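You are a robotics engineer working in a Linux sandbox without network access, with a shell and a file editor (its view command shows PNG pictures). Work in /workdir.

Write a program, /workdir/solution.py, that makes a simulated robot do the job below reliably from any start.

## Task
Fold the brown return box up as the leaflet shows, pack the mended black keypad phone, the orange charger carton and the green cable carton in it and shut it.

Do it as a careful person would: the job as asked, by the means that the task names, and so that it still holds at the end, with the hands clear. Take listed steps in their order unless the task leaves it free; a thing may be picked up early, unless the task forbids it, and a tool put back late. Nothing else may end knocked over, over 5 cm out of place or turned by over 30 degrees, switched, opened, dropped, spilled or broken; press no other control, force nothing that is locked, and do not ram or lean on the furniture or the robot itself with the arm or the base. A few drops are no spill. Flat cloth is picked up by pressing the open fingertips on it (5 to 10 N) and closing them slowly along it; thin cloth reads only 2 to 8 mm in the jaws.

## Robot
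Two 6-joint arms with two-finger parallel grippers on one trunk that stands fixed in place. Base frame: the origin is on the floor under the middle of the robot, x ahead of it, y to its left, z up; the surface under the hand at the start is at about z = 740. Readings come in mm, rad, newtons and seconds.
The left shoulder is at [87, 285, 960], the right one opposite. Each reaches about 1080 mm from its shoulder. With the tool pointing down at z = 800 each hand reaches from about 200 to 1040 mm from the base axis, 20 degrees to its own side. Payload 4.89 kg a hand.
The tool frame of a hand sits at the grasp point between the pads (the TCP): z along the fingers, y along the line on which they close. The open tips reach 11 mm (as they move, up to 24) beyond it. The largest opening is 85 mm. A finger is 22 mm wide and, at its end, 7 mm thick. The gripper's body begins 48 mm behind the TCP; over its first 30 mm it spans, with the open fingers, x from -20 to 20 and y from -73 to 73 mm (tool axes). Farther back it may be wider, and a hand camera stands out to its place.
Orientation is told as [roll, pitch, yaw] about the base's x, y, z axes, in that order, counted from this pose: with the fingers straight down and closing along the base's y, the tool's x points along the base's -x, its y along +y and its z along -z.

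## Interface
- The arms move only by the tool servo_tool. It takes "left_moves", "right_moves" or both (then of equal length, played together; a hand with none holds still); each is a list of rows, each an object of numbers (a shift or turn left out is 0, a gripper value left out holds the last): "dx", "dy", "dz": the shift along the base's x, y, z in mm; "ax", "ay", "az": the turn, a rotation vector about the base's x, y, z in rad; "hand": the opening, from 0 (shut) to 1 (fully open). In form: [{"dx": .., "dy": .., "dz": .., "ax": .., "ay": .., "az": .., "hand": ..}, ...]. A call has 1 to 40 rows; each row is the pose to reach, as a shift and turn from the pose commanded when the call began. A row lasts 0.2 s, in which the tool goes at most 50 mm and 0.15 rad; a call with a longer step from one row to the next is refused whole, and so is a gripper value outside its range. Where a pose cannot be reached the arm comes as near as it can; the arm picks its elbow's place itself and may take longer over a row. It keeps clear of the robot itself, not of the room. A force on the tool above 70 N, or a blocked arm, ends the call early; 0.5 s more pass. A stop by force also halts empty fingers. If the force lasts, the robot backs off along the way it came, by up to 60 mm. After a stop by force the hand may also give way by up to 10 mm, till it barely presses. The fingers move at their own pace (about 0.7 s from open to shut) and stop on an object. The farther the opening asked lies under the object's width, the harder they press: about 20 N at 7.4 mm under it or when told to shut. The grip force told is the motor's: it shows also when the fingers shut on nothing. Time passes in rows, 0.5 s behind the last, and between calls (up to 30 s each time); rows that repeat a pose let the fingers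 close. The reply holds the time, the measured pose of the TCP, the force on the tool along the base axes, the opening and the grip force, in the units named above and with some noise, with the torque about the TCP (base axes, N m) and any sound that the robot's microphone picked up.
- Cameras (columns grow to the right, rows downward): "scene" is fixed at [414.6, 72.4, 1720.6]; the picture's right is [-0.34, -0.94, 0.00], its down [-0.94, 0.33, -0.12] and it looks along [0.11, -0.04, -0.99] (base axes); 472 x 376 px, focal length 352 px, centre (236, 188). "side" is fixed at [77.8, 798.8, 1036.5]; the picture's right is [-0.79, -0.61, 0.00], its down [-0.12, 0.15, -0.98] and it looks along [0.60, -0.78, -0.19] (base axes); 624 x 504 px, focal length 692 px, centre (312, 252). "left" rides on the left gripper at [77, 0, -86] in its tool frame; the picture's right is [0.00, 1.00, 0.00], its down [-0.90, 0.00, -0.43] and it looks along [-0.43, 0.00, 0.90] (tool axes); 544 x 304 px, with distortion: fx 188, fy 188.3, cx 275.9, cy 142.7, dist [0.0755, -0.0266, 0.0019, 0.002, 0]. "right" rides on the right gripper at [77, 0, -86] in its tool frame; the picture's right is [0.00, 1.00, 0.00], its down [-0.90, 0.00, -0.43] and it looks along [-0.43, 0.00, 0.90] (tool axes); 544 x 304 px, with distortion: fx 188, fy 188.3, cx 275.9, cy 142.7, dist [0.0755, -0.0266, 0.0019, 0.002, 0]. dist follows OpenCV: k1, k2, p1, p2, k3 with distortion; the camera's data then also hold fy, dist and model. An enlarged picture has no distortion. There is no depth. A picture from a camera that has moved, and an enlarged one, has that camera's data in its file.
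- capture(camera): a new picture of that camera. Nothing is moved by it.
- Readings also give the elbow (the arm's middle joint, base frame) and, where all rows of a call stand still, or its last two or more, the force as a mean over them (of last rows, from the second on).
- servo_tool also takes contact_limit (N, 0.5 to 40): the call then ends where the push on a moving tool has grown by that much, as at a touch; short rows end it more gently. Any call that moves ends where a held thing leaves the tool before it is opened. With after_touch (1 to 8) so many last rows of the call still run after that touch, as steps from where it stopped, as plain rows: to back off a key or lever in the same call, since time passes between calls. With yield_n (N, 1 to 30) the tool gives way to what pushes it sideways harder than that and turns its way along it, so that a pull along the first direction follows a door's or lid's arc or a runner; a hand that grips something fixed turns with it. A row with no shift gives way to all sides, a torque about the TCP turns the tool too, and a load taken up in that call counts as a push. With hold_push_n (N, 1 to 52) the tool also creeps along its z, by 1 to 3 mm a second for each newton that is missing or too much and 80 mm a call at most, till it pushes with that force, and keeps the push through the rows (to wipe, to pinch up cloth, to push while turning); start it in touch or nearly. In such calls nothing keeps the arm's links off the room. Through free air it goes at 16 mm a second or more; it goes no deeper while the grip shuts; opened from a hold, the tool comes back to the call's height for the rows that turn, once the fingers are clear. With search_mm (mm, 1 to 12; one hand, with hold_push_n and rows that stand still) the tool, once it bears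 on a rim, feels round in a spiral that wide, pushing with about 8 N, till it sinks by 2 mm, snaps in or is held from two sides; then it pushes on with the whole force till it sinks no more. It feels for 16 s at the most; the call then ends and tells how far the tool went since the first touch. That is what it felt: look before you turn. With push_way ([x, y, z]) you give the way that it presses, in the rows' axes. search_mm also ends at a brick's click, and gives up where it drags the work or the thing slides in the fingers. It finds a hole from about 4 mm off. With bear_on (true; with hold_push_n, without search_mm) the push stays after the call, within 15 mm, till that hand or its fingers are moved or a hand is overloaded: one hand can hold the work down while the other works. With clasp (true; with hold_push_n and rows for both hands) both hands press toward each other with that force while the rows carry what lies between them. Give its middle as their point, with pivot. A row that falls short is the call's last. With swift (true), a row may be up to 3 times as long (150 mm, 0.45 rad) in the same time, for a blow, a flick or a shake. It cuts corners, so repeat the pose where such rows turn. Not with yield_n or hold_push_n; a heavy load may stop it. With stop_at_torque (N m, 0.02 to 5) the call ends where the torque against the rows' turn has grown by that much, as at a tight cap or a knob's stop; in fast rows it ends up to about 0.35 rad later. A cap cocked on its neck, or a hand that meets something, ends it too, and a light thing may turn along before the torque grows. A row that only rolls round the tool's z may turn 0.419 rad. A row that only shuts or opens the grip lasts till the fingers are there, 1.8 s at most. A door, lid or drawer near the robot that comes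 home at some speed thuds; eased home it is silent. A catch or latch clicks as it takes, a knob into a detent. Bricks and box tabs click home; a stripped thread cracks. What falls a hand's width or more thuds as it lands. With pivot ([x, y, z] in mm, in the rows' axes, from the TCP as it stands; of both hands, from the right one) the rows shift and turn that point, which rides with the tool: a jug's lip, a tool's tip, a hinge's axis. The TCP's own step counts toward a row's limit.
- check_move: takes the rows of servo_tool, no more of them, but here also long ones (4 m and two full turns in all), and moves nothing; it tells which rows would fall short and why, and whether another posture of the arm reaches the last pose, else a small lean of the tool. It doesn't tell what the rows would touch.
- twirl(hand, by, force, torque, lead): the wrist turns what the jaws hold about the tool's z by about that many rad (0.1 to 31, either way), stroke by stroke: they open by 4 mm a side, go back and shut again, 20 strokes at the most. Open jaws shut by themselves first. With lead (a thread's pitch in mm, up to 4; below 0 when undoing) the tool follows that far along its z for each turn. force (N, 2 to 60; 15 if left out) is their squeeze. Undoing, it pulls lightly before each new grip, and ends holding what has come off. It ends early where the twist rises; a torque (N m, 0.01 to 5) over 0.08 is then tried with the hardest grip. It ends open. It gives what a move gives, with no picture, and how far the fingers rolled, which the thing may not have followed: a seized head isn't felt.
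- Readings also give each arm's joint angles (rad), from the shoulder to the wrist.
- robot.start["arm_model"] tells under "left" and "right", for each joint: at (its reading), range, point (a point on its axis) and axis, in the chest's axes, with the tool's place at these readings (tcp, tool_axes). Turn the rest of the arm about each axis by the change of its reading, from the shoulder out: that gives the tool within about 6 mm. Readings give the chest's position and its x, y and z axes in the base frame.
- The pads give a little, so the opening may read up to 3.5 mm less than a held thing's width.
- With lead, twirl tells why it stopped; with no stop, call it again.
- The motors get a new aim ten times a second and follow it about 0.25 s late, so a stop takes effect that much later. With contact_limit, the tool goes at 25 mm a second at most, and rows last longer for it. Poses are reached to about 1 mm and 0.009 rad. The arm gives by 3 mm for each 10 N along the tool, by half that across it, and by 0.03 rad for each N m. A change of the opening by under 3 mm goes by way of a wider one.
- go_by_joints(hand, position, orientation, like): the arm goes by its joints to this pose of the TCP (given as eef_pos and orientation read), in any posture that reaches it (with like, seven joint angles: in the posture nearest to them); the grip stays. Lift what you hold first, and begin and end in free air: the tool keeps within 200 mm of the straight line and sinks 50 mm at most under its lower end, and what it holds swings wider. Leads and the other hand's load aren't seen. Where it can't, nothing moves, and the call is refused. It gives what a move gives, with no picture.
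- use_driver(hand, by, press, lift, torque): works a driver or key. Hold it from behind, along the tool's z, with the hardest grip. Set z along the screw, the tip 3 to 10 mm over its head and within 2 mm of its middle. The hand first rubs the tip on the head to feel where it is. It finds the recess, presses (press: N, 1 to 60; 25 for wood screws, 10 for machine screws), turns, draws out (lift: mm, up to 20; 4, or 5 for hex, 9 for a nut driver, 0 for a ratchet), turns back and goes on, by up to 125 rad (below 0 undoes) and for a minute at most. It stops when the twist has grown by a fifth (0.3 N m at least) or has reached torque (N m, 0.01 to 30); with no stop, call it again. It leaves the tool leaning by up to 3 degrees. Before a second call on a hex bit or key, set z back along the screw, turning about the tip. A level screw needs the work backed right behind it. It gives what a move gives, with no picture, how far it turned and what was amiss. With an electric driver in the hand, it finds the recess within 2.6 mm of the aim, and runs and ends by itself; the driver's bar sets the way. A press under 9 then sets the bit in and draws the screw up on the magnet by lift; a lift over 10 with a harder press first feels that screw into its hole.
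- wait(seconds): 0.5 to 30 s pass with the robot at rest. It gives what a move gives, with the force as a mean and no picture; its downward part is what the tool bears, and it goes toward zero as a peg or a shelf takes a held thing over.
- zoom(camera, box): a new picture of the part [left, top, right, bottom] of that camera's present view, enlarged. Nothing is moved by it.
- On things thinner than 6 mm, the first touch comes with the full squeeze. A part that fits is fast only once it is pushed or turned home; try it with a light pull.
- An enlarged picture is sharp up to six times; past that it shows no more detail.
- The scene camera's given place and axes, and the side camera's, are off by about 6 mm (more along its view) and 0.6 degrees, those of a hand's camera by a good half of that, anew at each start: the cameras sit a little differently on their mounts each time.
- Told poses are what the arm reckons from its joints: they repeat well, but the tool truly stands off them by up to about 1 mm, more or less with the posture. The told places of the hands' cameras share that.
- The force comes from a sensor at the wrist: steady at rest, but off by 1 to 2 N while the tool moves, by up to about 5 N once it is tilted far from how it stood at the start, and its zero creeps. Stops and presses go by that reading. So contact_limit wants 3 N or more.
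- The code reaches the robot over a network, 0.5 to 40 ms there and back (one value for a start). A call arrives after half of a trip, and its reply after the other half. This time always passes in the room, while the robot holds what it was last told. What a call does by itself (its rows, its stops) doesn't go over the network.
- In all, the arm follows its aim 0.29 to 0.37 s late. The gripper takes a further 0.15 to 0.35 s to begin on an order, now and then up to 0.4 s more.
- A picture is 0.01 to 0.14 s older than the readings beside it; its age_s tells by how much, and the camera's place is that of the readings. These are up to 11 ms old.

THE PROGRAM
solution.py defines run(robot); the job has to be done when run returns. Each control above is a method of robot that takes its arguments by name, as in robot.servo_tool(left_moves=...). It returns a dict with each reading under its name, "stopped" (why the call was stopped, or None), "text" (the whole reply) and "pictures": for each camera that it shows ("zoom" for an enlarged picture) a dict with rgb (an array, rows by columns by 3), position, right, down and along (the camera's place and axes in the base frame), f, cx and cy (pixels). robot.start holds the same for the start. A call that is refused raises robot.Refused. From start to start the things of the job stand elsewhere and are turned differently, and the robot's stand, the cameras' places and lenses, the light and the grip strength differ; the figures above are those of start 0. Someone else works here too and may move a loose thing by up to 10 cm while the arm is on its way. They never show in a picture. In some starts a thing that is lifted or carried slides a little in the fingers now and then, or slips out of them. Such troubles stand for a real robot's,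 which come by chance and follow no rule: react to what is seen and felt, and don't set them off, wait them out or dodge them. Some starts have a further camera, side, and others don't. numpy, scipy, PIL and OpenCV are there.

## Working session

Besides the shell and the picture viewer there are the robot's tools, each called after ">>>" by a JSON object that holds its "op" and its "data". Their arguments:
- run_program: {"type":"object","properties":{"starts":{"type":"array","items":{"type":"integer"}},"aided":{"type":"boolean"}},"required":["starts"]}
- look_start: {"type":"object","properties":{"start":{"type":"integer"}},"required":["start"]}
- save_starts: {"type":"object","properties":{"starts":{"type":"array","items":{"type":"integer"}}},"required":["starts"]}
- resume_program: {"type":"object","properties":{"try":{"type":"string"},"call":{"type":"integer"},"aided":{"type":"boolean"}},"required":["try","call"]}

Start 0 reads:
t: 0.0
left_eef_pos: [678.9, 405.3, 986.3]
left_orientation: [0.0, 0.0, 0.0]
left_contact_force: [0.0, 0.0, 0.0]
left_wrist_torque: [0.0, 0.0, 0.0]
left_opening: 85.3
left_grip_force: 0.0
left_joint angles: [-0.194, 0.326, 0.0, 1.595, 1.922, 1.571, -0.194]
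left_elbow: [195.0, 438.9, 1362.9]
right_eef_pos: [641.8, -157.5, 1062.4]
right_orientation: [0.0, 0.0, 0.0]
right_contact_force: [0.0, 0.0, 0.0]
right_wrist_torque: [0.0, 0.0, 0.0]
right_opening: 85.3
right_grip_force: 0.1
right_joint angles: [0.213, 0.326, 0.0, 1.393, 1.719, 1.571, 0.213]
right_elbow: [192.1, -384.0, 1362.9]
chest position: [0.0, 0.1, 959.7]
chest axes: [[1.0, 0.0, 0.0], [0.0, 1.0, 0.0], [0.0, 0.0, 1.0]]
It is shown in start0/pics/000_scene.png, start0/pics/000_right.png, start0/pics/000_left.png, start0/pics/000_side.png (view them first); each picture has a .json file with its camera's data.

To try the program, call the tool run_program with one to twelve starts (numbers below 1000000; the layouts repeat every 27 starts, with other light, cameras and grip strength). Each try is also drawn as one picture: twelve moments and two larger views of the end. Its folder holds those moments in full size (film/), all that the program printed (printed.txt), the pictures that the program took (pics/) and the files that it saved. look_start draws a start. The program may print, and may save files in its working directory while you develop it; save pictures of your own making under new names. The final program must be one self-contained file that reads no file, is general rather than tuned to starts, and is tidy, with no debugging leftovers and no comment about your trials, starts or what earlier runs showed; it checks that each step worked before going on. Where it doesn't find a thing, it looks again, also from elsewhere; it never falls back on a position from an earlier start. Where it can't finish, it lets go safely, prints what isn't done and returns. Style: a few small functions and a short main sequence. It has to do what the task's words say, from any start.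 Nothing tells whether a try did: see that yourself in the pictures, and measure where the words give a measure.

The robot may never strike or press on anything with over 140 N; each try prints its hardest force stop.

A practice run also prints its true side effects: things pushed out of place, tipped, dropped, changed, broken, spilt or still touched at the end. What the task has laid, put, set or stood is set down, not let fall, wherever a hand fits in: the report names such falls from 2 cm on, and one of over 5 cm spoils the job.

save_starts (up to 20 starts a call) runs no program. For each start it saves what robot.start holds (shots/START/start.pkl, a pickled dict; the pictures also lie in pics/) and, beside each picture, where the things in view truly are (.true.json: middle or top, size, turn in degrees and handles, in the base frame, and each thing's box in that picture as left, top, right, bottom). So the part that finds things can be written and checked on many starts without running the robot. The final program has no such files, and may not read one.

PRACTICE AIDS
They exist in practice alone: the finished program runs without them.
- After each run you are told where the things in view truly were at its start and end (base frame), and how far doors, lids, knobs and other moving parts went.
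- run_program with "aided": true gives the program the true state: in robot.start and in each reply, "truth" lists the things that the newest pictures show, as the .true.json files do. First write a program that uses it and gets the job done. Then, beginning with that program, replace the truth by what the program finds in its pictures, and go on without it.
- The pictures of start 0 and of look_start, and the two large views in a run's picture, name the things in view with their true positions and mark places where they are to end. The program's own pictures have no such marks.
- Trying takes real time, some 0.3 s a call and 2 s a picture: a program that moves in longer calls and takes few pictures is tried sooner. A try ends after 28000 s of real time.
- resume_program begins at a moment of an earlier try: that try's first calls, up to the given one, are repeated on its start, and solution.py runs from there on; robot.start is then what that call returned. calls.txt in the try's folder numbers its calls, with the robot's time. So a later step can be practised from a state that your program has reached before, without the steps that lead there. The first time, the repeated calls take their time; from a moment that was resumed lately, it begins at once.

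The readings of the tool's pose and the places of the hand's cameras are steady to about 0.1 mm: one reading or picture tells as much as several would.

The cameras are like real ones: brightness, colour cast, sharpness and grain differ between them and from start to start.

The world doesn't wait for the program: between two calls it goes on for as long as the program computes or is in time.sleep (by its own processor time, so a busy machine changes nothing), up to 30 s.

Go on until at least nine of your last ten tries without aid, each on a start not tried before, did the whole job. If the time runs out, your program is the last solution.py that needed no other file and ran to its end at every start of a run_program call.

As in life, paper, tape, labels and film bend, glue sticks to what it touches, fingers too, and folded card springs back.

```bash
cd /workdir; ls -laR . | head -60; cat start0/pics/*.json
```

```text
.:
total 16
drwxr-xr-x  4 agent agent 4096 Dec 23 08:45 .
drwxr-xr-x 22 root  root  4096 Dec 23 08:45 ..
drwxr-xr-x  2 agent agent 4096 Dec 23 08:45 pics
drwxr-xr-x  3 agent agent 4096 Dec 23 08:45 start0

./pics:
total 8
drwxr-xr-x 2 agent agent 4096 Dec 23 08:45 .
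drwxr-xr-x 4 agent agent 4096 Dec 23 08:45 ..

./start0:
total 12
drwxr-xr-x 3 agent agent 4096 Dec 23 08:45 .
drwxr-xr-x 4 agent agent 4096 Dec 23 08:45 ..
drwxr-xr-x 2 agent agent 4096 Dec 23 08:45 pics

./start0/pics:
total 1308
drwxr-xr-x 2 agent agent   4096 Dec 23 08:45 .
drwxr-xr-x 3 agent agent   4096 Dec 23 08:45 ..
-rw-r--r-- 1 agent agent    269 Jan  1  1970 000_left.json
-rw-r--r-- 1 agent agent 262918 Jan  1  1970 000_left.png
-rw-r--r-- 1 agent agent    271 Jan  1  1970 000_right.json
-rw-r--r-- 1 agent agent 271816 Jan  1  1970 000_right.png
-rw-r--r-- 1 agent agent    195 Jan  1  1970 000_scene.json
-rw-r--r-- 1 agent agent 287170 Jan  1  1970 000_scene.png
-rw-r--r-- 1 agent agent    194 Jan  1  1970 000_side.json
-rw-r--r-- 1 agent agent 479664 Jan  1  1970 000_side.png
{"position": [601.8, 404.8, 1071.0], "right": [-0.0006, 1.0, -0.0004], "down": [0.9031, 0.0007, 0.4294], "along": [0.4294, -0.0, -0.9031], "f": 188.0, "cx": 275.9, "cy": 142.7, "fy": 188.3, "dist": [0.0755, -0.0266, 0.0019, 0.002, 0], "model": "radial", "age_s": 0.028}{"position": [564.4, -157.7, 1148.5], "right": [-0.0005, 1.0, -0.0006], "down": [0.9033, 0.0007, 0.429], "along": [0.429, -0.0003, -0.9033], "f": 188.0, "cx": 275.9, "cy": 142.7, "fy": 188.3, "dist": [0.0755, -0.0266, 0.0019, 0.002, 0], "model": "radial", "age_s": 0.045}{"position": [414.6, 72.4, 1720.6], "right": [-0.3368, -0.9416, 0.0], "down": [-0.9352, 0.3345, -0.116], "along": [0.1092, -0.0391, -0.9932], "f": 352.4, "cx": 236.0, "cy": 188.0, "age_s": 0.083}{"position": [77.8, 798.8, 1036.5], "right": [-0.794, -0.6079, 0.0], "down": [-0.1167, 0.1524, -0.9814], "along": [0.5966, -0.7792, -0.192], "f": 692.4, "cx": 312.0, "cy": 252.0, "age_s": 0.114}
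```

View /workdir/start0/pics/000_scene.png

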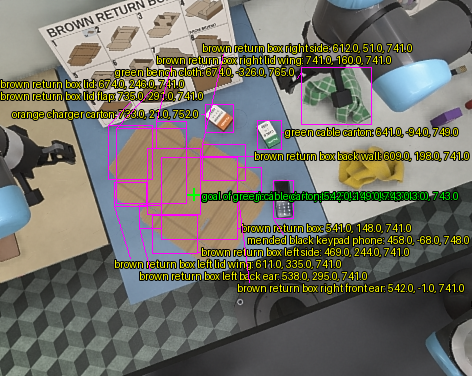

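View /workdir/start0/pics/000_side.png

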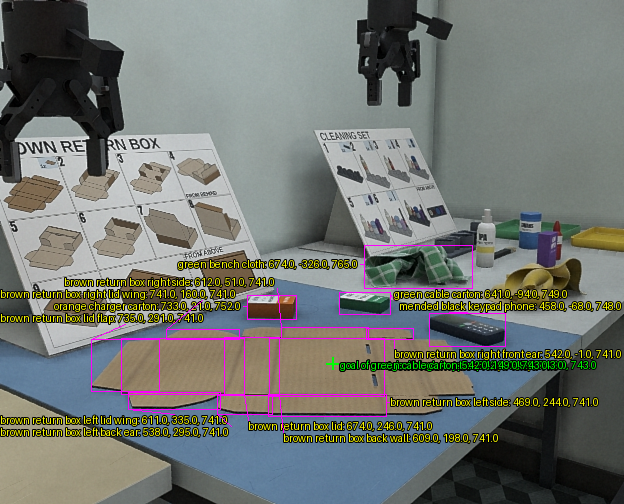

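View /workdir/start0/pics/000_left.png

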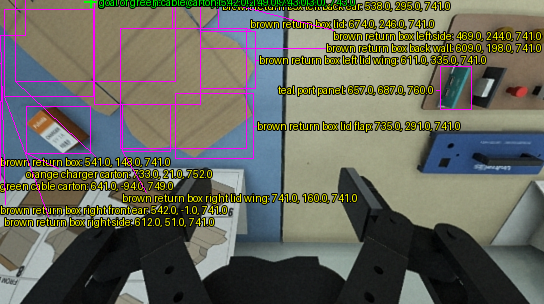

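View /workdir/start0/pics/000_right.png

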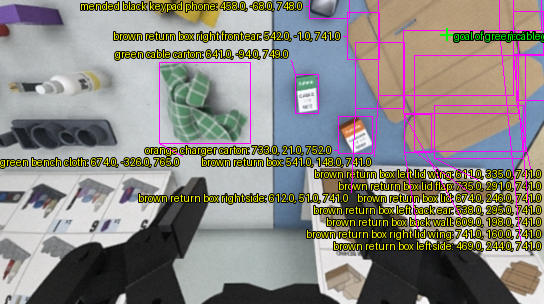

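>>> {"op": "save_starts", "data": {"starts": [0,1,2,3,4,5,6,7,8,9,10,11,12,13,14,15,16,17,18,19]}}

```text
shots/0: start.pkl, pics/000_scene.true.json, pics/000_right.true.json, pics/000_left.true.json, pics/000_side.true.json
shots/1: start.pkl, pics/000_scene.true.json, pics/000_right.true.json, pics/000_left.true.json, pics/000_side.true.json
shots/2: start.pkl, pics/000_scene.true.json, pics/000_right.true.json, pics/000_left.true.json, pics/000_side.true.json
shots/3: start.pkl, pics/000_scene.true.json, pics/000_right.true.json, pics/000_left.true.json, pics/000_side.true.json
shots/4: start.pkl, pics/000_scene.true.json, pics/000_right.true.json, pics/000_left.true.json, pics/000_side.true.json
shots/5: start.pkl, pics/000_scene.true.json, pics/000_right.true.json, pics/000_left.true.json, pics/000_side.true.json
shots/6: start.pkl, pics/000_scene.true.json, pics/000_right.true.json, pics/000_left.true.json, pics/000_side.true.json
shots/7: start.pkl, pics/000_scene.true.json, pics/000_right.true.json, pics/000_left.true.json, pics/000_side.true.json
shots/8: start.pkl, pics/000_scene.true.json, pics/000_right.true.json, pics/000_left.true.json, pics/000_side.true.json
shots/9: start.pkl, pics/000_scene.true.json, pics/000_right.true.json, pics/000_left.true.json, pics/000_side.true.json
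shots/10: start.pkl, pics/000_scene.true.json, pics/000_right.true.json, pics/000_left.true.json, pics/000_side.true.json
shots/11: start.pkl, pics/000_scene.true.json, pics/000_right.true.json, pics/000_left.true.json, pics/000_side.true.json
shots/12: start.pkl, pics/000_scene.true.json, pics/000_right.true.json, pics/000_left.true.json, pics/000_side.true.json
shots/13: start.pkl, pics/000_scene.true.json, pics/000_right.true.json, pics/000_left.true.json, pics/000_side.true.json
shots/14: start.pkl, pics/000_scene.true.json, pics/000_right.true.json, pics/000_left.true.json, pics/000_side.true.json
shots/15: start.pkl, pics/000_scene.true.json, pics/000_right.true.json, pics/000_left.true.json, pics/000_side.true.json
shots/16: start.pkl, pics/000_scene.true.json, pics/000_right.true.json, pics/000_left.true.json, pics/000_side.true.json
shots/17: start.pkl, pics/000_scene.true.json, pics/000_right.true.json, pics/000_left.true.json, pics/000_side.true.json
shots/18: start.pkl, pics/000_scene.true.json, pics/000_right.true.json, pics/000_left.true.json, pics/000_side.true.json
shots/19: start.pkl, pics/000_scene.true.json, pics/000_right.true.json, pics/000_left.true.json, pics/000_side.true.json
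```

>>> {"op": "save_starts", "data": {"starts": [20,21,22,23,24,25,26]}}

```text
shots/20: start.pkl, pics/000_scene.true.json, pics/000_right.true.json, pics/000_left.true.json, pics/000_side.true.json
shots/21: start.pkl, pics/000_scene.true.json, pics/000_right.true.json, pics/000_left.true.json, pics/000_side.true.json
shots/22: start.pkl, pics/000_scene.true.json, pics/000_right.true.json, pics/000_left.true.json, pics/000_side.true.json
shots/23: start.pkl, pics/000_scene.true.json, pics/000_right.true.json, pics/000_left.true.json, pics/000_side.true.json
shots/24: start.pkl, pics/000_scene.true.json, pics/000_right.true.json, pics/000_left.true.json, pics/000_side.true.json
shots/25: start.pkl, pics/000_scene.true.json, pics/000_right.true.json, pics/000_left.true.json, pics/000_side.true.json
shots/26: start.pkl, pics/000_scene.true.json, pics/000_right.true.json, pics/000_left.true.json, pics/000_side.true.json
```

```bash
cd /workdir; ls shots/0 shots/0/pics; cat shots/0/pics/000_scene.true.json; echo; python3 -c "
import pickle
d=pickle.load(open('shots/0/start.pkl','rb'))
for k,v in d.items():
    if k=='pictures':
        for c,p in v.items(): print(c,{a:(b if a!='rgb' else b.shape) for a,b in p.items()})
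    else: print(k,':',v)
"; nproc; free -g; python3 -c "import cv2,scipy,numpy;print(cv2.__version__,scipy.__version__,numpy.__version__)"; pip list 2>/dev/null
```

```text
shots/0:
pics
start.pkl

shots/0/pics:
000_left.json
000_left.png
000_left.true.json
000_right.json
000_right.png
000_right.true.json
000_scene.json
000_scene.png
000_scene.true.json
000_side.json
000_side.png
000_side.true.json
{"time_s": 0.0, "things": [{"name": "brown return box", "centre": [541.0, 148.0, 741.0], "size": [193.0, 123.0, 3.0], "yaw": -54.0, "tilt": 0, "foot_top_z": [740.0, 743.0], "box": [161, 157, 237, 239]}, {"name": "mended black keypad phone", "centre": [458.0, -68.0, 748.0], "size": [45.0, 104.0, 16.0], "yaw": -104.0, "tilt": 0, "foot_top_z": [740.0, 756.0], "box": [273, 180, 293, 218]}, {"name": "brown return box inside", "top": [542.0, 149.0, 743.0], "size": [166.0, 86.0], "yaw": -54.0}, {"name": "orange charger carton", "centre": [733.0, 21.0, 752.0], "size": [44.0, 68.0, 24.0], "yaw": 122.0, "tilt": 0, "foot_top_z": [740.0, 764.0], "box": [205, 104, 233, 132]}, {"name": "green cable carton", "centre": [641.0, -94.0, 749.0], "size": [38.0, 70.0, 18.0], "yaw": 99.0, "tilt": 0, "foot_top_z": [740.0, 758.0], "box": [257, 120, 281, 149]}, {"name": "brown return box left lid wing", "centre": [611.0, 335.0, 741.0], "handles": [[612.0, 353.0, 741.0]], "moves": "turns", "axis": [0.8, 0.59, 0.0], "pivot": [619.0, 320.0, 741.0], "now": 0.0, "shut_open": [90.0, 0.0], "box": [114, 182, 146, 206]}, {"name": "brown return box lid flap", "centre": [735.0, 291.0, 741.0], "handles": [[744.0, 298.0, 741.0]], "moves": "turns", "axis": [0.59, -0.8, 0.0], "pivot": [719.0, 279.0, 741.0], "now": 0.0, "shut_open": [90.0, 0.0], "box": [108, 125, 152, 179]}, {"name": "brown return box lid", "centre":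 [674.0, 246.0, 741.0], "moves": "turns", "axis": [0.59, -0.8, 0.0], "pivot": [628.0, 212.0, 741.0], "now": -0.0, "shut_open": [90.0, 0.0], "box": [116, 128, 186, 203]}, {"name": "brown return box left back ear", "centre": [538.0, 295.0, 741.0], "handles": [[559.0, 299.0, 741.0]], "moves": "turns", "axis": [0.59, -0.8, 0.0], "pivot": [516.0, 279.0, 741.0], "now": 0.0, "shut_open": [90.0, 0.0], "box": [139, 205, 161, 228]}, {"name": "brown return box back wall", "centre": [609.0, 198.0, 741.0], "moves": "turns", "axis": [0.59, -0.8, 0.0], "pivot": [590.0, 184.0, 741.0], "now": -0.0, "shut_open": [90.0, 0.0], "box": [147, 148, 200, 214]}, {"name": "green bench cloth", "centre": [674.0, -326.0, 765.0], "corners": [[594.0, -311.0, 755.0], [591.0, -386.0, 745.0], [742.0, -384.0, 752.0], [733.0, -239.0, 760.0]], "top_z": 808.0, "own_corners": [[594.0, -311.0, 755.0], [591.0, -386.0, 745.0], [638.0, -369.0, 767.0], [699.0, -216.0, 741.0]], "lies_open": 0.22, "box": [301, 67, 371, 124]}, {"name": "brown return box right lid wing", "centre": [741.0, 160.0, 741.0], "handles": [[758.0, 155.0, 741.0]], "moves": "turns", "axis": [-0.8, -0.59, 0.0], "pivot": [728.0, 172.0, 741.0], "now": 0.0, "shut_open": [90.0, 0.0], "box": [156, 121, 186, 148]}, {"name": "brown return box left side", "centre": [469.0, 244.0, 741.0], "moves": "turns", "axis": [0.8, 0.59, 0.0], "pivot": [483.0, 225.0, 741.0], "now": 0.0, "shut_open": [90.0, 0.0], "box": [152, 215, 197, 253]}, {"name": "teal port panel", "centre": [657.0, 687.0, 760.0], "size": [4.0, 60.0, 28.0], "yaw": -90.0, "tilt": 0, "foot_top_z": [746.0, 774.0]}, {"name": "brown return box right front ear", "centre": [542.0, -1.0, 741.0], "handles": [[521.0, -11.0, 741.0]], "moves": "turns", "axis": [-0.59, 0.8, 0.0], "pivot": [566.0, 16.0, 741.0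], "now": -0.0, "shut_open": [90.0, 0.0], "box": [237, 167, 261, 191]}, {"name": "brown return box right side", "centre": [612.0, 51.0, 741.0], "moves": "turns", "axis": [-0.8, -0.59, 0.0], "pivot": [598.0, 70.0, 741.0], "now": 0.0, "shut_open": [90.0, 0.0], "box": [202, 144, 245, 180]}]}
stopped : None
text : t: 0.0
left_eef_pos: [678.9, 405.3, 986.3]
left_orientation: [0.0, 0.0, 0.0]
left_contact_force: [0.0, 0.0, 0.0]
left_wrist_torque: [0.0, 0.0, 0.0]
left_opening: 85.3
left_grip_force: 0.0
left_joint angles: [-0.194, 0.326, 0.0, 1.595, 1.922, 1.571, -0.194]
left_elbow: [195.0, 438.9, 1362.9]
right_eef_pos: [641.8, -157.5, 1062.4]
right_orientation: [0.0, 0.0, 0.0]
right_contact_force: [0.0, 0.0, 0.0]
right_wrist_torque: [0.0, 0.0, 0.0]
right_opening: 85.3
right_grip_force: 0.1
right_joint angles: [0.213, 0.326, 0.0, 1.393, 1.719, 1.571, 0.213]
right_elbow: [192.1, -384.0, 1362.9]
chest position: [0.0, 0.1, 959.7]
chest axes: [[1.0, 0.0, 0.0], [0.0, 1.0, 0.0], [0.0, 0.0, 1.0]]
t : 0.0
left_eef_pos : [678.9, 405.3, 986.3]
left_orientation : [0.0, 0.0, 0.0]
left_contact_force : [0.0, 0.0, 0.0]
left_wrist_torque : [0.0, 0.0, 0.0]
left_opening : 85.3
left_grip_force : 0.0
left_joint angles : [-0.194, 0.326, 0.0, 1.595, 1.922, 1.571, -0.194]
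left_elbow : [195.0, 438.9, 1362.9]
right_eef_pos : [641.8, -157.5, 1062.4]
right_orientation : [0.0, 0.0, 0.0]
right_contact_force : [0.0, 0.0, 0.0]
right_wrist_torque : [0.0, 0.0, 0.0]
right_opening : 85.3
right_grip_force : 0.1
right_joint angles : [0.213, 0.326, 0.0, 1.393, 1.719, 1.571, 0.213]
right_elbow : [192.1, -384.0, 1362.9]
chest position : [0.0, 0.1, 959.7]
chest axes : [[1.0, 0.0, 0.0], [0.0, 1.0, 0.0], [0.0, 0.0, 1.0]]
scene {'position': array([ 414.6,   72.4, 1720.6]), 'right': array([-0.3368, -0.9416,  0.    ]), 'down': array([-0.9352,  0.3345, -0.116 ]), 'along': array([ 0.1092, -0.0391, -0.9932]), 'f': 352.4, 'cx': 236.0, 'cy': 188.0, 'age_s': 0.083, 'rgb': (376, 472, 3)}
right {'position': array([ 564.4, -157.7, 1148.5]), 'right': array([-5.e-04,  1.e+00, -6.e-04]), 'down': array([9.033e-01, 7.000e-04, 4.290e-01]), 'along': array([ 4.290e-01, -3.000e-04, -9.033e-01]), 'f': 188.0, 'cx': 275.9, 'cy': 142.7, 'fy': 188.3, 'dist': array([ 0.0755, -0.0266,  0.0019,  0.002 ,  0.    ]), 'model': 'radial', 'age_s': 0.045, 'rgb': (304, 544, 3)}
left {'position': array([ 601.8,  404.8, 1071. ]), 'right': array([-6.e-04,  1.e+00, -4.e-04]), 'down': array([9.031e-01, 7.000e-04, 4.294e-01]), 'along': array([ 0.4294, -0.    , -0.9031]), 'f': 188.0, 'cx': 275.9, 'cy': 142.7, 'fy': 188.3, 'dist': array([ 0.0755, -0.0266,  0.0019,  0.002 ,  0.    ]), 'model': 'radial', 'age_s': 0.028, 'rgb': (304, 544, 3)}
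side {'position': array([  77.8,  798.8, 1036.5]), 'right': array([-0.794 , -0.6079,  0.    ]), 'down': array([-0.1167,  0.1524, -0.9814]), 'along': array([ 0.5966, -0.7792, -0.192 ]), 'f': 692.4, 'cx': 312.0, 'cy': 252.0, 'age_s': 0.114, 'rgb': (504, 624, 3)}
arm_model : {'left': {'at': [-0.19443, 0.3262, 0.0, 1.59471, 1.92073, 1.5708, -0.19426], 'range': [[-2.96706, 2.96706], [-1.65806, 1.95477], [0.0, 0.0], [0.03491, 2.86234], [-1.15192, 4.76475], [-2.96706, 2.96706], [-3.05433, 3.05433]], 'point': [[60.0, 420.0, 0.0], [86.7, 284.6, 0.0], [86.7, 284.6, 0.0], [195.0, 439.5, 402.6], [556.3, 510.6, 268.1], [580.8, 386.0, 268.1], [678.9, 405.3, 168.1]], 'axis': [[0.0, 0.0, -1.0], [-0.1933, 0.9811, 0.0], [0.0, 0.0, 0.0], [-0.1933, 0.9811, 0.0], [0.1933, -0.9811, 0.0], [0.9811, 0.1933, -0.0001], [0.0001, 0.0, 1.0]], 'slides': [False, False, False, False, False, False, False], 'tcp': [678.9, 405.3, 26.1], 'tool_axes': [[-1.0, -0.0002, 0.0001], [-0.0002, 1.0, 0.0], [-0.0001, 0.0, -1.0]]}, 'right': {'at': [0.21223, 0.3262, 0.0, 1.39312, 1.71915, 1.5708, 0.21206], 'range': [[-2.96706, 2.96706], [-1.65806, 1.95477], [0.0, 0.0], [0.03491, 2.86234], [-1.15192, 4.76475], [-2.96706, 2.96706], [-3.05433, 3.05433]], 'point': [[60.0, -420.0, 0.0], [30.9, -285.1, 0.0], [30.9, -285.1, 0.0], [191.7, -384.5, 402.6], [570.6, -302.8, 344.6], [543.9, -178.6, 344.6], [641.6, -157.5, 244.6]], 'axis': [[0.0, 0.0, 1.0], [-0.2107, 0.9775, 0.0], [0.0, 0.0, 0.0], [-0.2107, 0.9775, 0.0], [0.2107, -0.9775, 0.0], [-0.9775, -0.2107, 0.0002], [-0.0002, 0.0, -1.0]], 'slides': [False, False, False, False, False, False, False], 'tcp': [641.6, -157.5, 102.5], 'tool_axes': [[-1.0, -0.0002, 0.0002], [-0.0002, 1.0, 0.0], [-0.0002, 0.0, -1.0]]}}
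2
               total        used        free      shared  buff/cache   available
Mem:               3           0           3           0           0           3
Swap:              0           0           0
4.12.0 1.16.1 2.3.5
```

```bash
cd /workdir; python3 -c "
import pickle,json
from PIL import Image
ims=[]
for s in range(27):
    d=pickle.load(open(f'shots/{s}/start.pkl','rb'))
    t=json.load(open(f'shots/{s}/pics/000_scene.true.json'))['things']
    g={x['name']:x for x in t}
    b=g['brown return box']
    print(s,list(d['pictures']),'box',b['centre'],b['size'],b['yaw'],'|',[ (g[n]['centre'],g[n]['yaw'],g[n]['size']) for n in ['mended black keypad phone','orange charger carton','green cable carton'] if n in g], d['left_eef_pos'],d['right_eef_pos'])
    ims.append(Image.fromarray(d['pictures']['scene']['rgb']).resize((472,376)))
for k in range(3):
    W=Image.new('RGB',(472*3,376*3))
    for i in range(9): W.paste(ims[k*9+i],(472*(i%3),376*(i//3)))
    W.save(f'pics/all{k}.png')
"
```

```text
0 ['scene', 'right', 'left', 'side'] box [541.0, 148.0, 741.0] [193.0, 123.0, 3.0] -54.0 | [([458.0, -68.0, 748.0], -104.0, [45.0, 104.0, 16.0]), ([733.0, 21.0, 752.0], 122.0, [44.0, 68.0, 24.0]), ([641.0, -94.0, 749.0], 99.0, [38.0, 70.0, 18.0])] [678.9, 405.3, 986.3] [641.8, -157.5, 1062.4]
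1 ['scene', 'right', 'left', 'side'] box [498.0, 211.0, 741.0] [193.0, 123.0, 3.0] -64.0 | [([606.0, -167.0, 748.0], 38.0, [45.0, 104.0, 16.0]), ([654.0, -47.0, 752.0], 65.0, [44.0, 68.0, 24.0]), ([453.0, -16.0, 749.0], 1.0, [38.0, 70.0, 18.0])] [563.9, 329.3, 983.9] [618.5, -193.8, 1032.8]
2 ['scene', 'right', 'left', 'side'] box [371.0, 53.0, 741.0] [193.0, 123.0, 3.0] -69.0 | [([296.0, -238.0, 748.0], 96.0, [45.0, 104.0, 16.0]), ([500.0, -204.0, 752.0], -134.0, [44.0, 68.0, 24.0]), ([547.0, -108.0, 749.0], 3.0, [38.0, 70.0, 18.0])] [553.3, 90.0, 1016.6] [661.4, -332.4, 1067.6]
3 ['scene', 'right', 'left', 'side'] box [645.0, 106.0, 741.0] [193.0, 123.0, 3.0] 85.0 | [([521.0, -132.0, 748.0], 93.0, [45.0, 104.0, 16.0]), ([641.0, -160.0, 752.0], 128.0, [44.0, 68.0, 24.0]), ([779.0, -156.0, 749.0], -4.0, [38.0, 70.0, 18.0])] [609.5, 274.8, 1029.4] [648.1, -333.7, 980.3]
4 ['scene', 'right', 'left', 'side'] box [458.0, 144.0, 741.0] [193.0, 123.0, 3.0] -103.0 | [([446.0, -122.0, 748.0], -130.0, [45.0, 104.0, 16.0]), ([613.0, -99.0, 752.0], -77.0, [44.0, 68.0, 24.0]), ([746.0, -61.0, 749.0], -76.0, [38.0, 70.0, 18.0])] [685.1, 315.5, 1054.3] [622.3, -191.1, 1045.1]
5 ['scene', 'right', 'left', 'side'] box [516.0, -41.0, 741.0] [193.0, 123.0, 3.0] -54.0 | [([602.0, -281.0, 748.0], -2.0, [45.0, 104.0, 16.0]), ([810.0, -205.0, 752.0], 153.0, [44.0, 68.0, 24.0]), ([723.0, -203.0, 749.0], 161.0, [38.0, 70.0, 18.0])] [644.1, 56.5, 979.7] [608.6, -355.2, 1015.9]
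6 ['scene', 'right', 'left', 'side'] box [397.0, 142.0, 741.0] [193.0, 123.0, 3.0] -82.0 | [([396.0, -107.0, 748.0], 57.0, [45.0, 104.0, 16.0]), ([502.0, -75.0, 752.0], 88.0, [44.0, 68.0, 24.0]), ([602.0, -83.0, 749.0], 54.0, [38.0, 70.0, 18.0])] [606.6, 304.6, 1043.9] [537.7, -158.0, 1065.5]
7 ['scene', 'right', 'left', 'side'] box [443.0, 105.0, 741.0] [193.0, 123.0, 3.0] -109.0 | [([348.0, -105.0, 748.0], 27.0, [45.0, 104.0, 16.0]), ([657.0, -86.0, 752.0], -57.0, [44.0, 68.0, 24.0]), ([457.0, -130.0, 749.0], 24.0, [38.0, 70.0, 18.0])] [667.9, 215.2, 1058.2] [563.7, -262.3, 1080.0]
8 ['scene', 'right', 'left', 'side'] box [627.0, 10.0, 741.0] [193.0, 123.0, 3.0] -156.0 | [([471.0, -195.0, 748.0], -172.0, [45.0, 104.0, 16.0]), ([565.0, -313.0, 752.0], -147.0, [44.0, 68.0, 24.0]), ([684.0, -317.0, 749.0], 14.0, [38.0, 70.0, 18.0])] [605.7, 88.1, 1037.6] [550.4, -368.4, 1047.6]
9 ['scene', 'right', 'left', 'side'] box [362.0, 128.0, 741.0] [193.0, 123.0, 3.0] -88.0 | [([484.0, -225.0, 748.0], 99.0, [45.0, 104.0, 16.0]), ([487.0, -133.0, 752.0], -128.0, [44.0, 68.0, 24.0]), ([303.0, -111.0, 749.0], -8.0, [38.0, 70.0, 18.0])] [540.9, 147.7, 1077.0] [687.9, -257.3, 1046.2]
10 ['scene', 'right', 'left', 'side'] box [491.0, 146.0, 741.0] [193.0, 123.0, 3.0] 28.0 | [([553.0, -93.0, 748.0], -156.0, [45.0, 104.0, 16.0]), ([372.0, -65.0, 752.0], 21.0, [44.0, 68.0, 24.0]), ([638.0, -105.0, 749.0], -3.0, [38.0, 70.0, 18.0])] [587.3, 264.5, 1004.9] [539.5, -150.2, 1024.4]
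11 ['scene', 'right', 'left', 'side'] box [549.0, -36.0, 741.0] [193.0, 123.0, 3.0] -113.0 | [([422.0, -226.0, 748.0], -98.0, [45.0, 104.0, 16.0]), ([609.0, -283.0, 752.0], 24.0, [44.0, 68.0, 24.0]), ([704.0, -288.0, 749.0], 130.0, [38.0, 70.0, 18.0])] [557.6, 53.1, 1064.6] [554.7, -465.0, 991.2]
12 ['scene', 'right', 'left', 'side'] box [502.0, -34.0, 741.0] [193.0, 123.0, 3.0] 17.0 | [([696.0, -201.0, 748.0], 23.0, [45.0, 104.0, 16.0]), ([583.0, -275.0, 752.0], -32.0, [44.0, 68.0, 24.0]), ([754.0, -319.0, 749.0], 83.0, [38.0, 70.0, 18.0])] [551.5, 100.2, 1040.9] [604.8, -447.6, 1024.4]
13 ['scene', 'right', 'left', 'side'] box [536.0, 65.0, 741.0] [193.0, 123.0, 3.0] -98.0 | [([438.0, -165.0, 748.0], 154.0, [45.0, 104.0, 16.0]), ([664.0, -211.0, 752.0], -15.0, [44.0, 68.0, 24.0]), ([552.0, -153.0, 749.0], -157.0, [38.0, 70.0, 18.0])] [609.3, 131.6, 1059.7] [665.3, -349.7, 1056.1]
14 ['scene', 'right', 'left', 'side'] box [418.0, 168.0, 741.0] [193.0, 123.0, 3.0] -36.0 | [([350.0, -219.0, 748.0], -180.0, [45.0, 104.0, 16.0]), ([372.0, -48.0, 752.0], -3.0, [44.0, 68.0, 24.0]), ([462.0, -153.0, 749.0], 136.0, [38.0, 70.0, 18.0])] [508.0, 237.7, 1045.6] [671.8, -281.2, 980.0]
15 ['scene', 'right', 'left', 'side'] box [543.0, 176.0, 741.0] [193.0, 123.0, 3.0] -76.0 | [([510.0, -92.0, 748.0], 51.0, [45.0, 104.0, 16.0]), ([632.0, -80.0, 752.0], -145.0, [44.0, 68.0, 24.0]), ([745.0, -60.0, 749.0], 173.0, [38.0, 70.0, 18.0])] [673.9, 353.9, 1069.5] [514.4, -222.6, 1011.9]
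16 ['scene', 'right', 'left', 'side'] box [418.0, 132.0, 741.0] [193.0, 123.0, 3.0] -35.0 | [([599.0, -192.0, 748.0], -78.0, [45.0, 104.0, 16.0]), ([352.0, -88.0, 752.0], -123.0, [44.0, 68.0, 24.0]), ([564.0, -51.0, 749.0], 140.0, [38.0, 70.0, 18.0])] [528.3, 187.2, 1039.2] [534.3, -169.3, 1002.7]
17 ['scene', 'right', 'left', 'side'] box [559.0, 204.0, 741.0] [193.0, 123.0, 3.0] 116.0 | [([458.0, -139.0, 748.0], -157.0, [45.0, 104.0, 16.0]), ([546.0, -104.0, 752.0], 174.0, [44.0, 68.0, 24.0]), ([667.0, -9.0, 749.0], 17.0, [38.0, 70.0, 18.0])] [676.0, 432.8, 1005.6] [643.8, -132.7, 983.4]
18 ['scene', 'right', 'left', 'side'] box [528.0, 149.0, 741.0] [193.0, 123.0, 3.0] -81.0 | [([488.0, -155.0, 748.0], -39.0, [45.0, 104.0, 16.0]), ([597.0, -165.0, 752.0], -169.0, [44.0, 68.0, 24.0]), ([708.0, -123.0, 749.0], -70.0, [38.0, 70.0, 18.0])] [700.4, 241.9, 1016.3] [656.1, -342.8, 998.7]
19 ['scene', 'right', 'left', 'side'] box [334.0, 181.0, 741.0] [193.0, 123.0, 3.0] -86.0 | [([463.0, -78.0, 748.0], -87.0, [45.0, 104.0, 16.0]), ([356.0, -49.0, 752.0], -34.0, [44.0, 68.0, 24.0]), ([575.0, -94.0, 749.0], 37.0, [38.0, 70.0, 18.0])] [695.3, 342.7, 992.4] [652.7, -282.1, 992.0]
20 ['scene', 'right', 'left', 'side'] box [610.0, 211.0, 741.0] [193.0, 123.0, 3.0] 50.0 | [([430.0, 82.0, 748.0], 29.0, [45.0, 104.0, 16.0]), ([687.0, -79.0, 752.0], -9.0, [44.0, 68.0, 24.0]), ([549.0, -10.0, 749.0], 117.0, [38.0, 70.0, 18.0])] [515.0, 347.5, 1035.8] [647.5, -179.7, 1062.0]
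21 ['scene', 'right', 'left', 'side'] box [599.0, -10.0, 741.0] [193.0, 123.0, 3.0] -69.0 | [([586.0, -218.0, 748.0], 78.0, [45.0, 104.0, 16.0]), ([586.0, -330.0, 752.0], 15.0, [44.0, 68.0, 24.0]), ([687.0, -307.0, 749.0], -54.0, [38.0, 70.0, 18.0])] [664.9, 52.7, 989.8] [558.4, -462.1, 1070.8]
22 ['scene', 'right', 'left', 'side'] box [443.0, 115.0, 741.0] [193.0, 123.0, 3.0] -82.0 | [([595.0, -110.0, 748.0], 179.0, [45.0, 104.0, 16.0]), ([454.0, -89.0, 752.0], -91.0, [44.0, 68.0, 24.0]), ([708.0, -137.0, 749.0], -129.0, [38.0, 70.0, 18.0])] [631.9, 292.3, 1064.1] [524.8, -199.6, 1021.3]
23 ['scene', 'right', 'left', 'side'] box [519.0, 203.0, 741.0] [193.0, 123.0, 3.0] 64.0 | [([421.0, -78.0, 748.0], -70.0, [45.0, 104.0, 16.0]), ([550.0, -112.0, 752.0], 89.0, [44.0, 68.0, 24.0]), ([709.0, 47.0, 749.0], -6.0, [38.0, 70.0, 18.0])] [535.9, 383.4, 1022.0] [570.8, -210.0, 1031.3]
24 ['scene', 'right', 'left', 'side'] box [524.0, 34.0, 741.0] [193.0, 123.0, 3.0] -95.0 | [([507.0, -213.0, 748.0], -139.0, [45.0, 104.0, 16.0]), ([645.0, -195.0, 752.0], 56.0, [44.0, 68.0, 24.0]), ([777.0, -201.0, 749.0], -100.0, [38.0, 70.0, 18.0])] [548.6, 114.2, 1017.2] [557.6, -311.4, 1005.2]
25 ['scene', 'right', 'left', 'side'] box [484.0, 116.0, 741.0] [193.0, 123.0, 3.0] -27.0 | [([332.0, -65.0, 748.0], 16.0, [45.0, 104.0, 16.0]), ([630.0, -115.0, 752.0], 162.0, [44.0, 68.0, 24.0]), ([653.0, -10.0, 749.0], -53.0, [38.0, 70.0, 18.0])] [630.8, 276.1, 1037.2] [628.1, -281.7, 991.1]
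26 ['scene', 'right', 'left', 'side'] box [511.0, 10.0, 741.0] [193.0, 123.0, 3.0] -37.0 | [([356.0, -176.0, 748.0], -30.0, [45.0, 104.0, 16.0]), ([649.0, -172.0, 752.0], -24.0, [44.0, 68.0, 24.0]), ([483.0, -242.0, 749.0], 176.0, [38.0, 70.0, 18.0])] [670.2, 140.8, 994.4] [631.9, -455.8, 1076.9]
```

View /workdir/pics/all0.png

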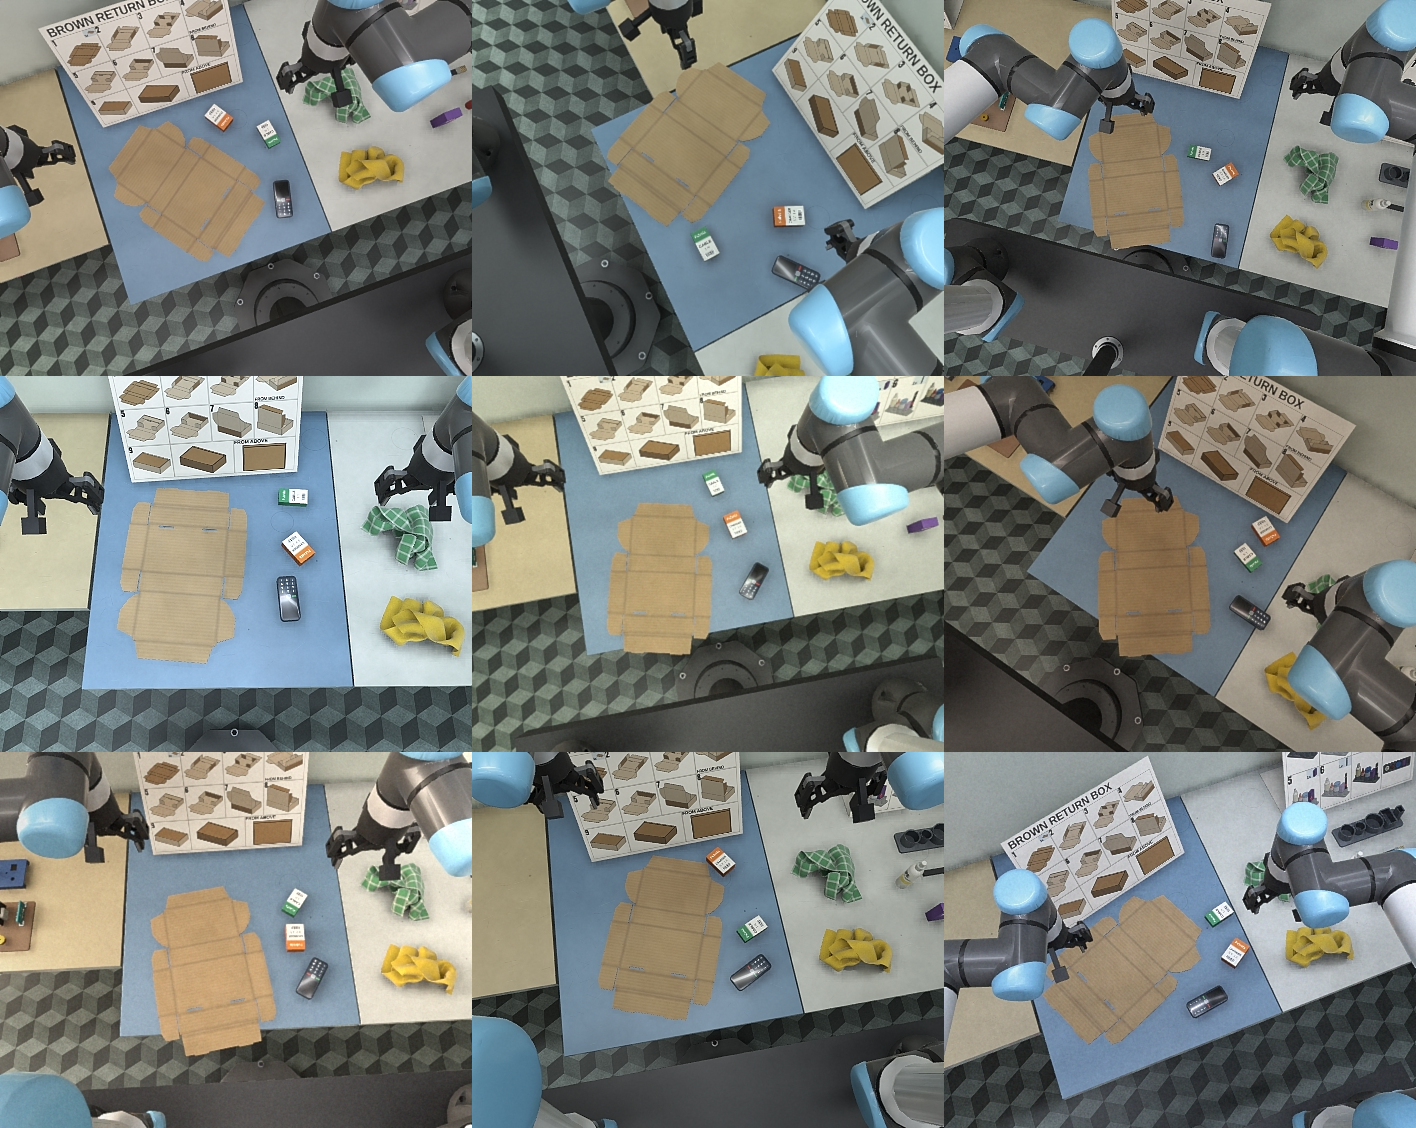

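View /workdir/pics/all1.png

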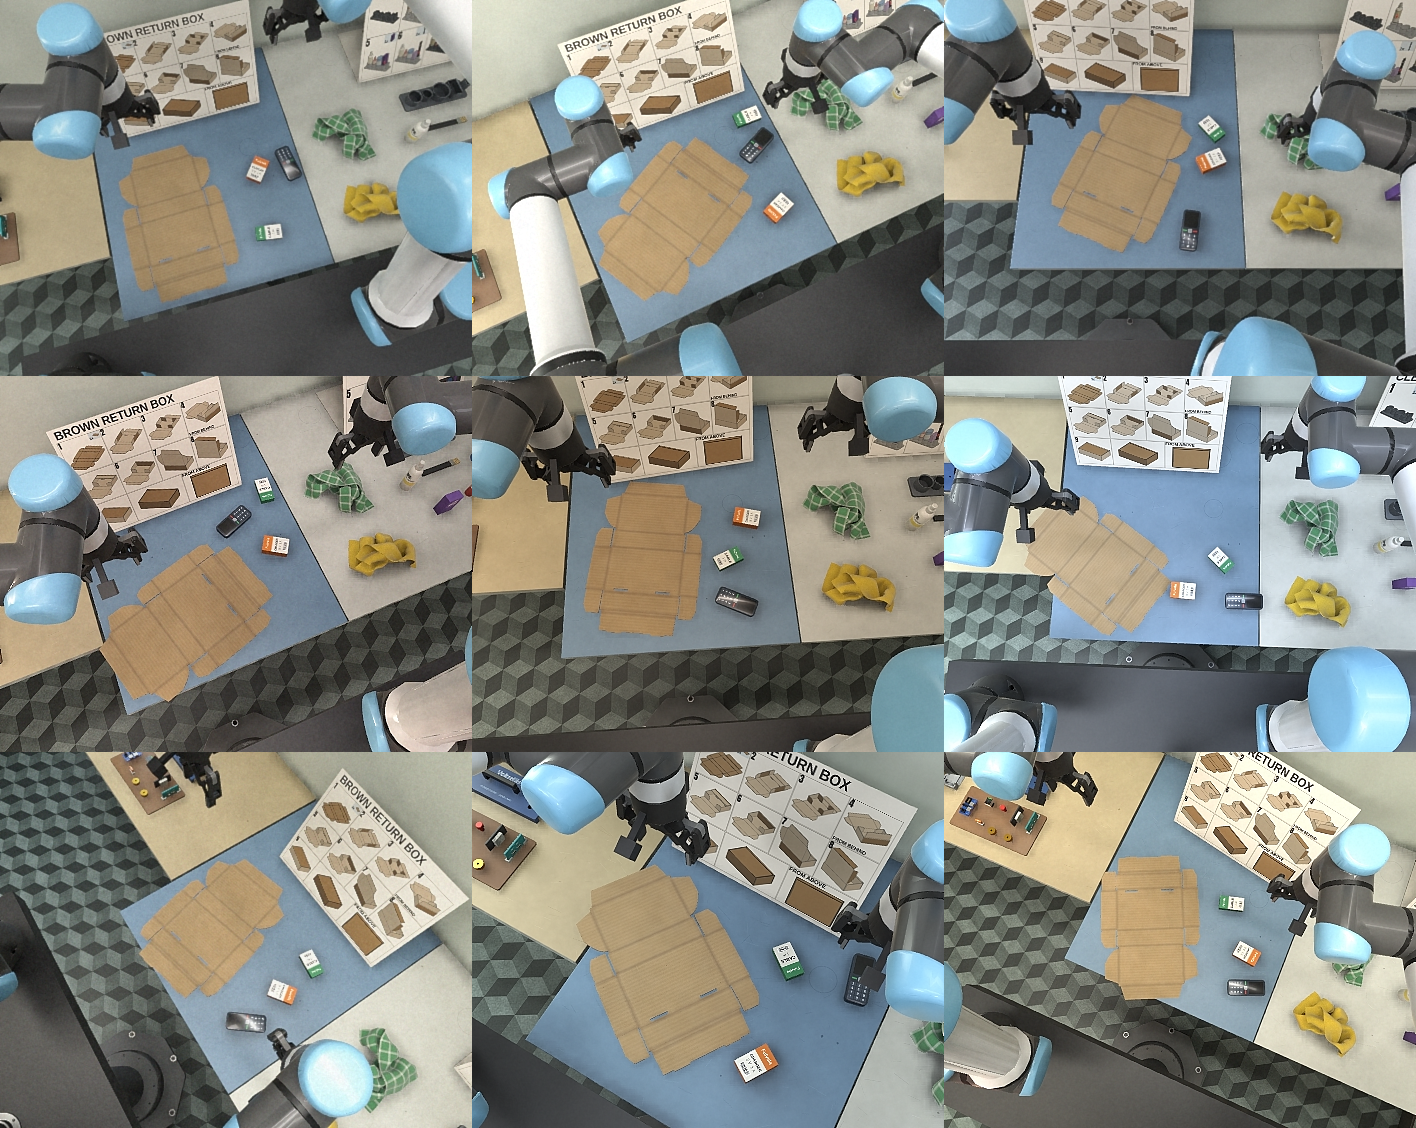

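View /workdir/pics/all2.png

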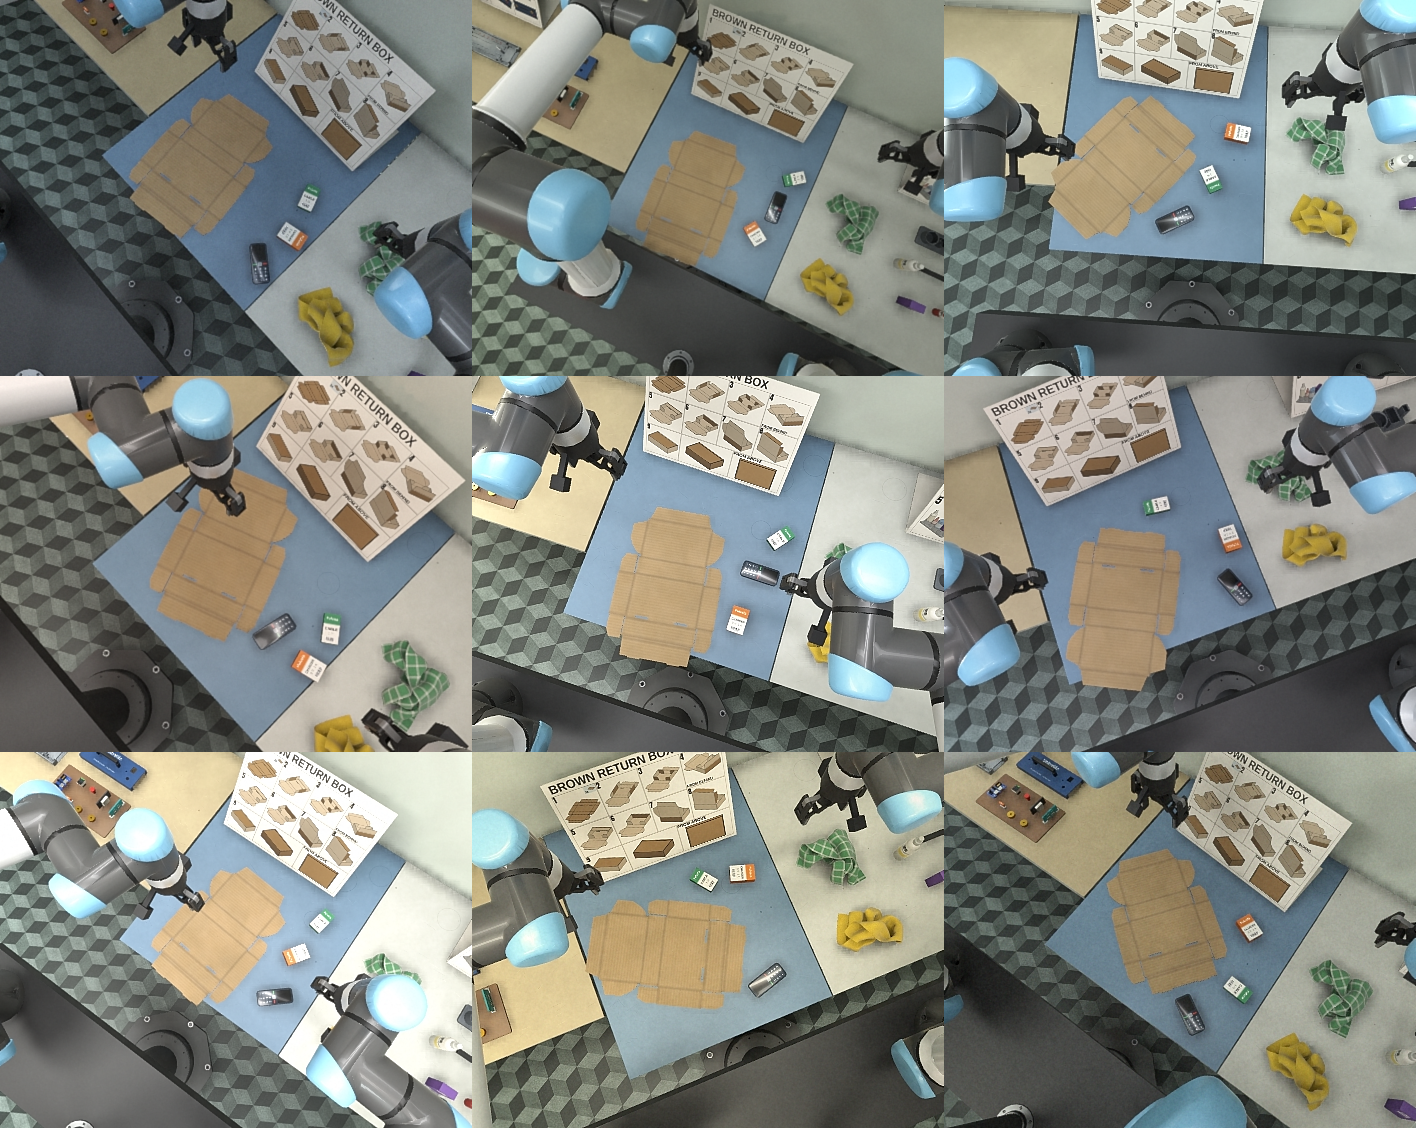

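```bash
cd /workdir; cat > solution.py <<'EOF'
import numpy as np, json
from PIL import Image
def run(robot):
    s=robot.start
    print(json.dumps(s.get('truth'),indent=0)[:200])
    def z(cam,box,name):
        r=robot.zoom(camera=cam,box=box)
        p=r['pictures']['zoom']
        print(name,p['rgb'].shape,{k:v for k,v in p.items() if k!='rgb'})
        Image.fromarray(p['rgb']).save(name+'.png')
        return r
    z('scene',[30,0,250,130],'leaf_scene')
    r=z('scene',[95,105,275,275],'blank_scene')
    print(r['text'])
    print(r.keys())
    for t in r['truth']['things'] if isinstance(r['truth'],dict) else r['truth']: print(t)
    z('side',[0,130,270,360],'leaf_side')
    z('side',[80,290,490,430],'blank_side')
    # left hand: look at leaflet
    rows=[dict(dx=-30*(i+1)/8,dy=-270*(i+1)/8,dz=60*(i+1)/8,ay=-0.6*(i+1)/8) for i in range(8)]
    r=robot.servo_tool(left_moves=rows)
    print(r['text'], list(r['pictures']))
    r=robot.capture(camera='left')
    Image.fromarray(r['pictures']['left']['rgb']).save('left1.png')
    z('left',[130,20,420,220],'leaf_left')
EOF
```

```text
(no output)
```

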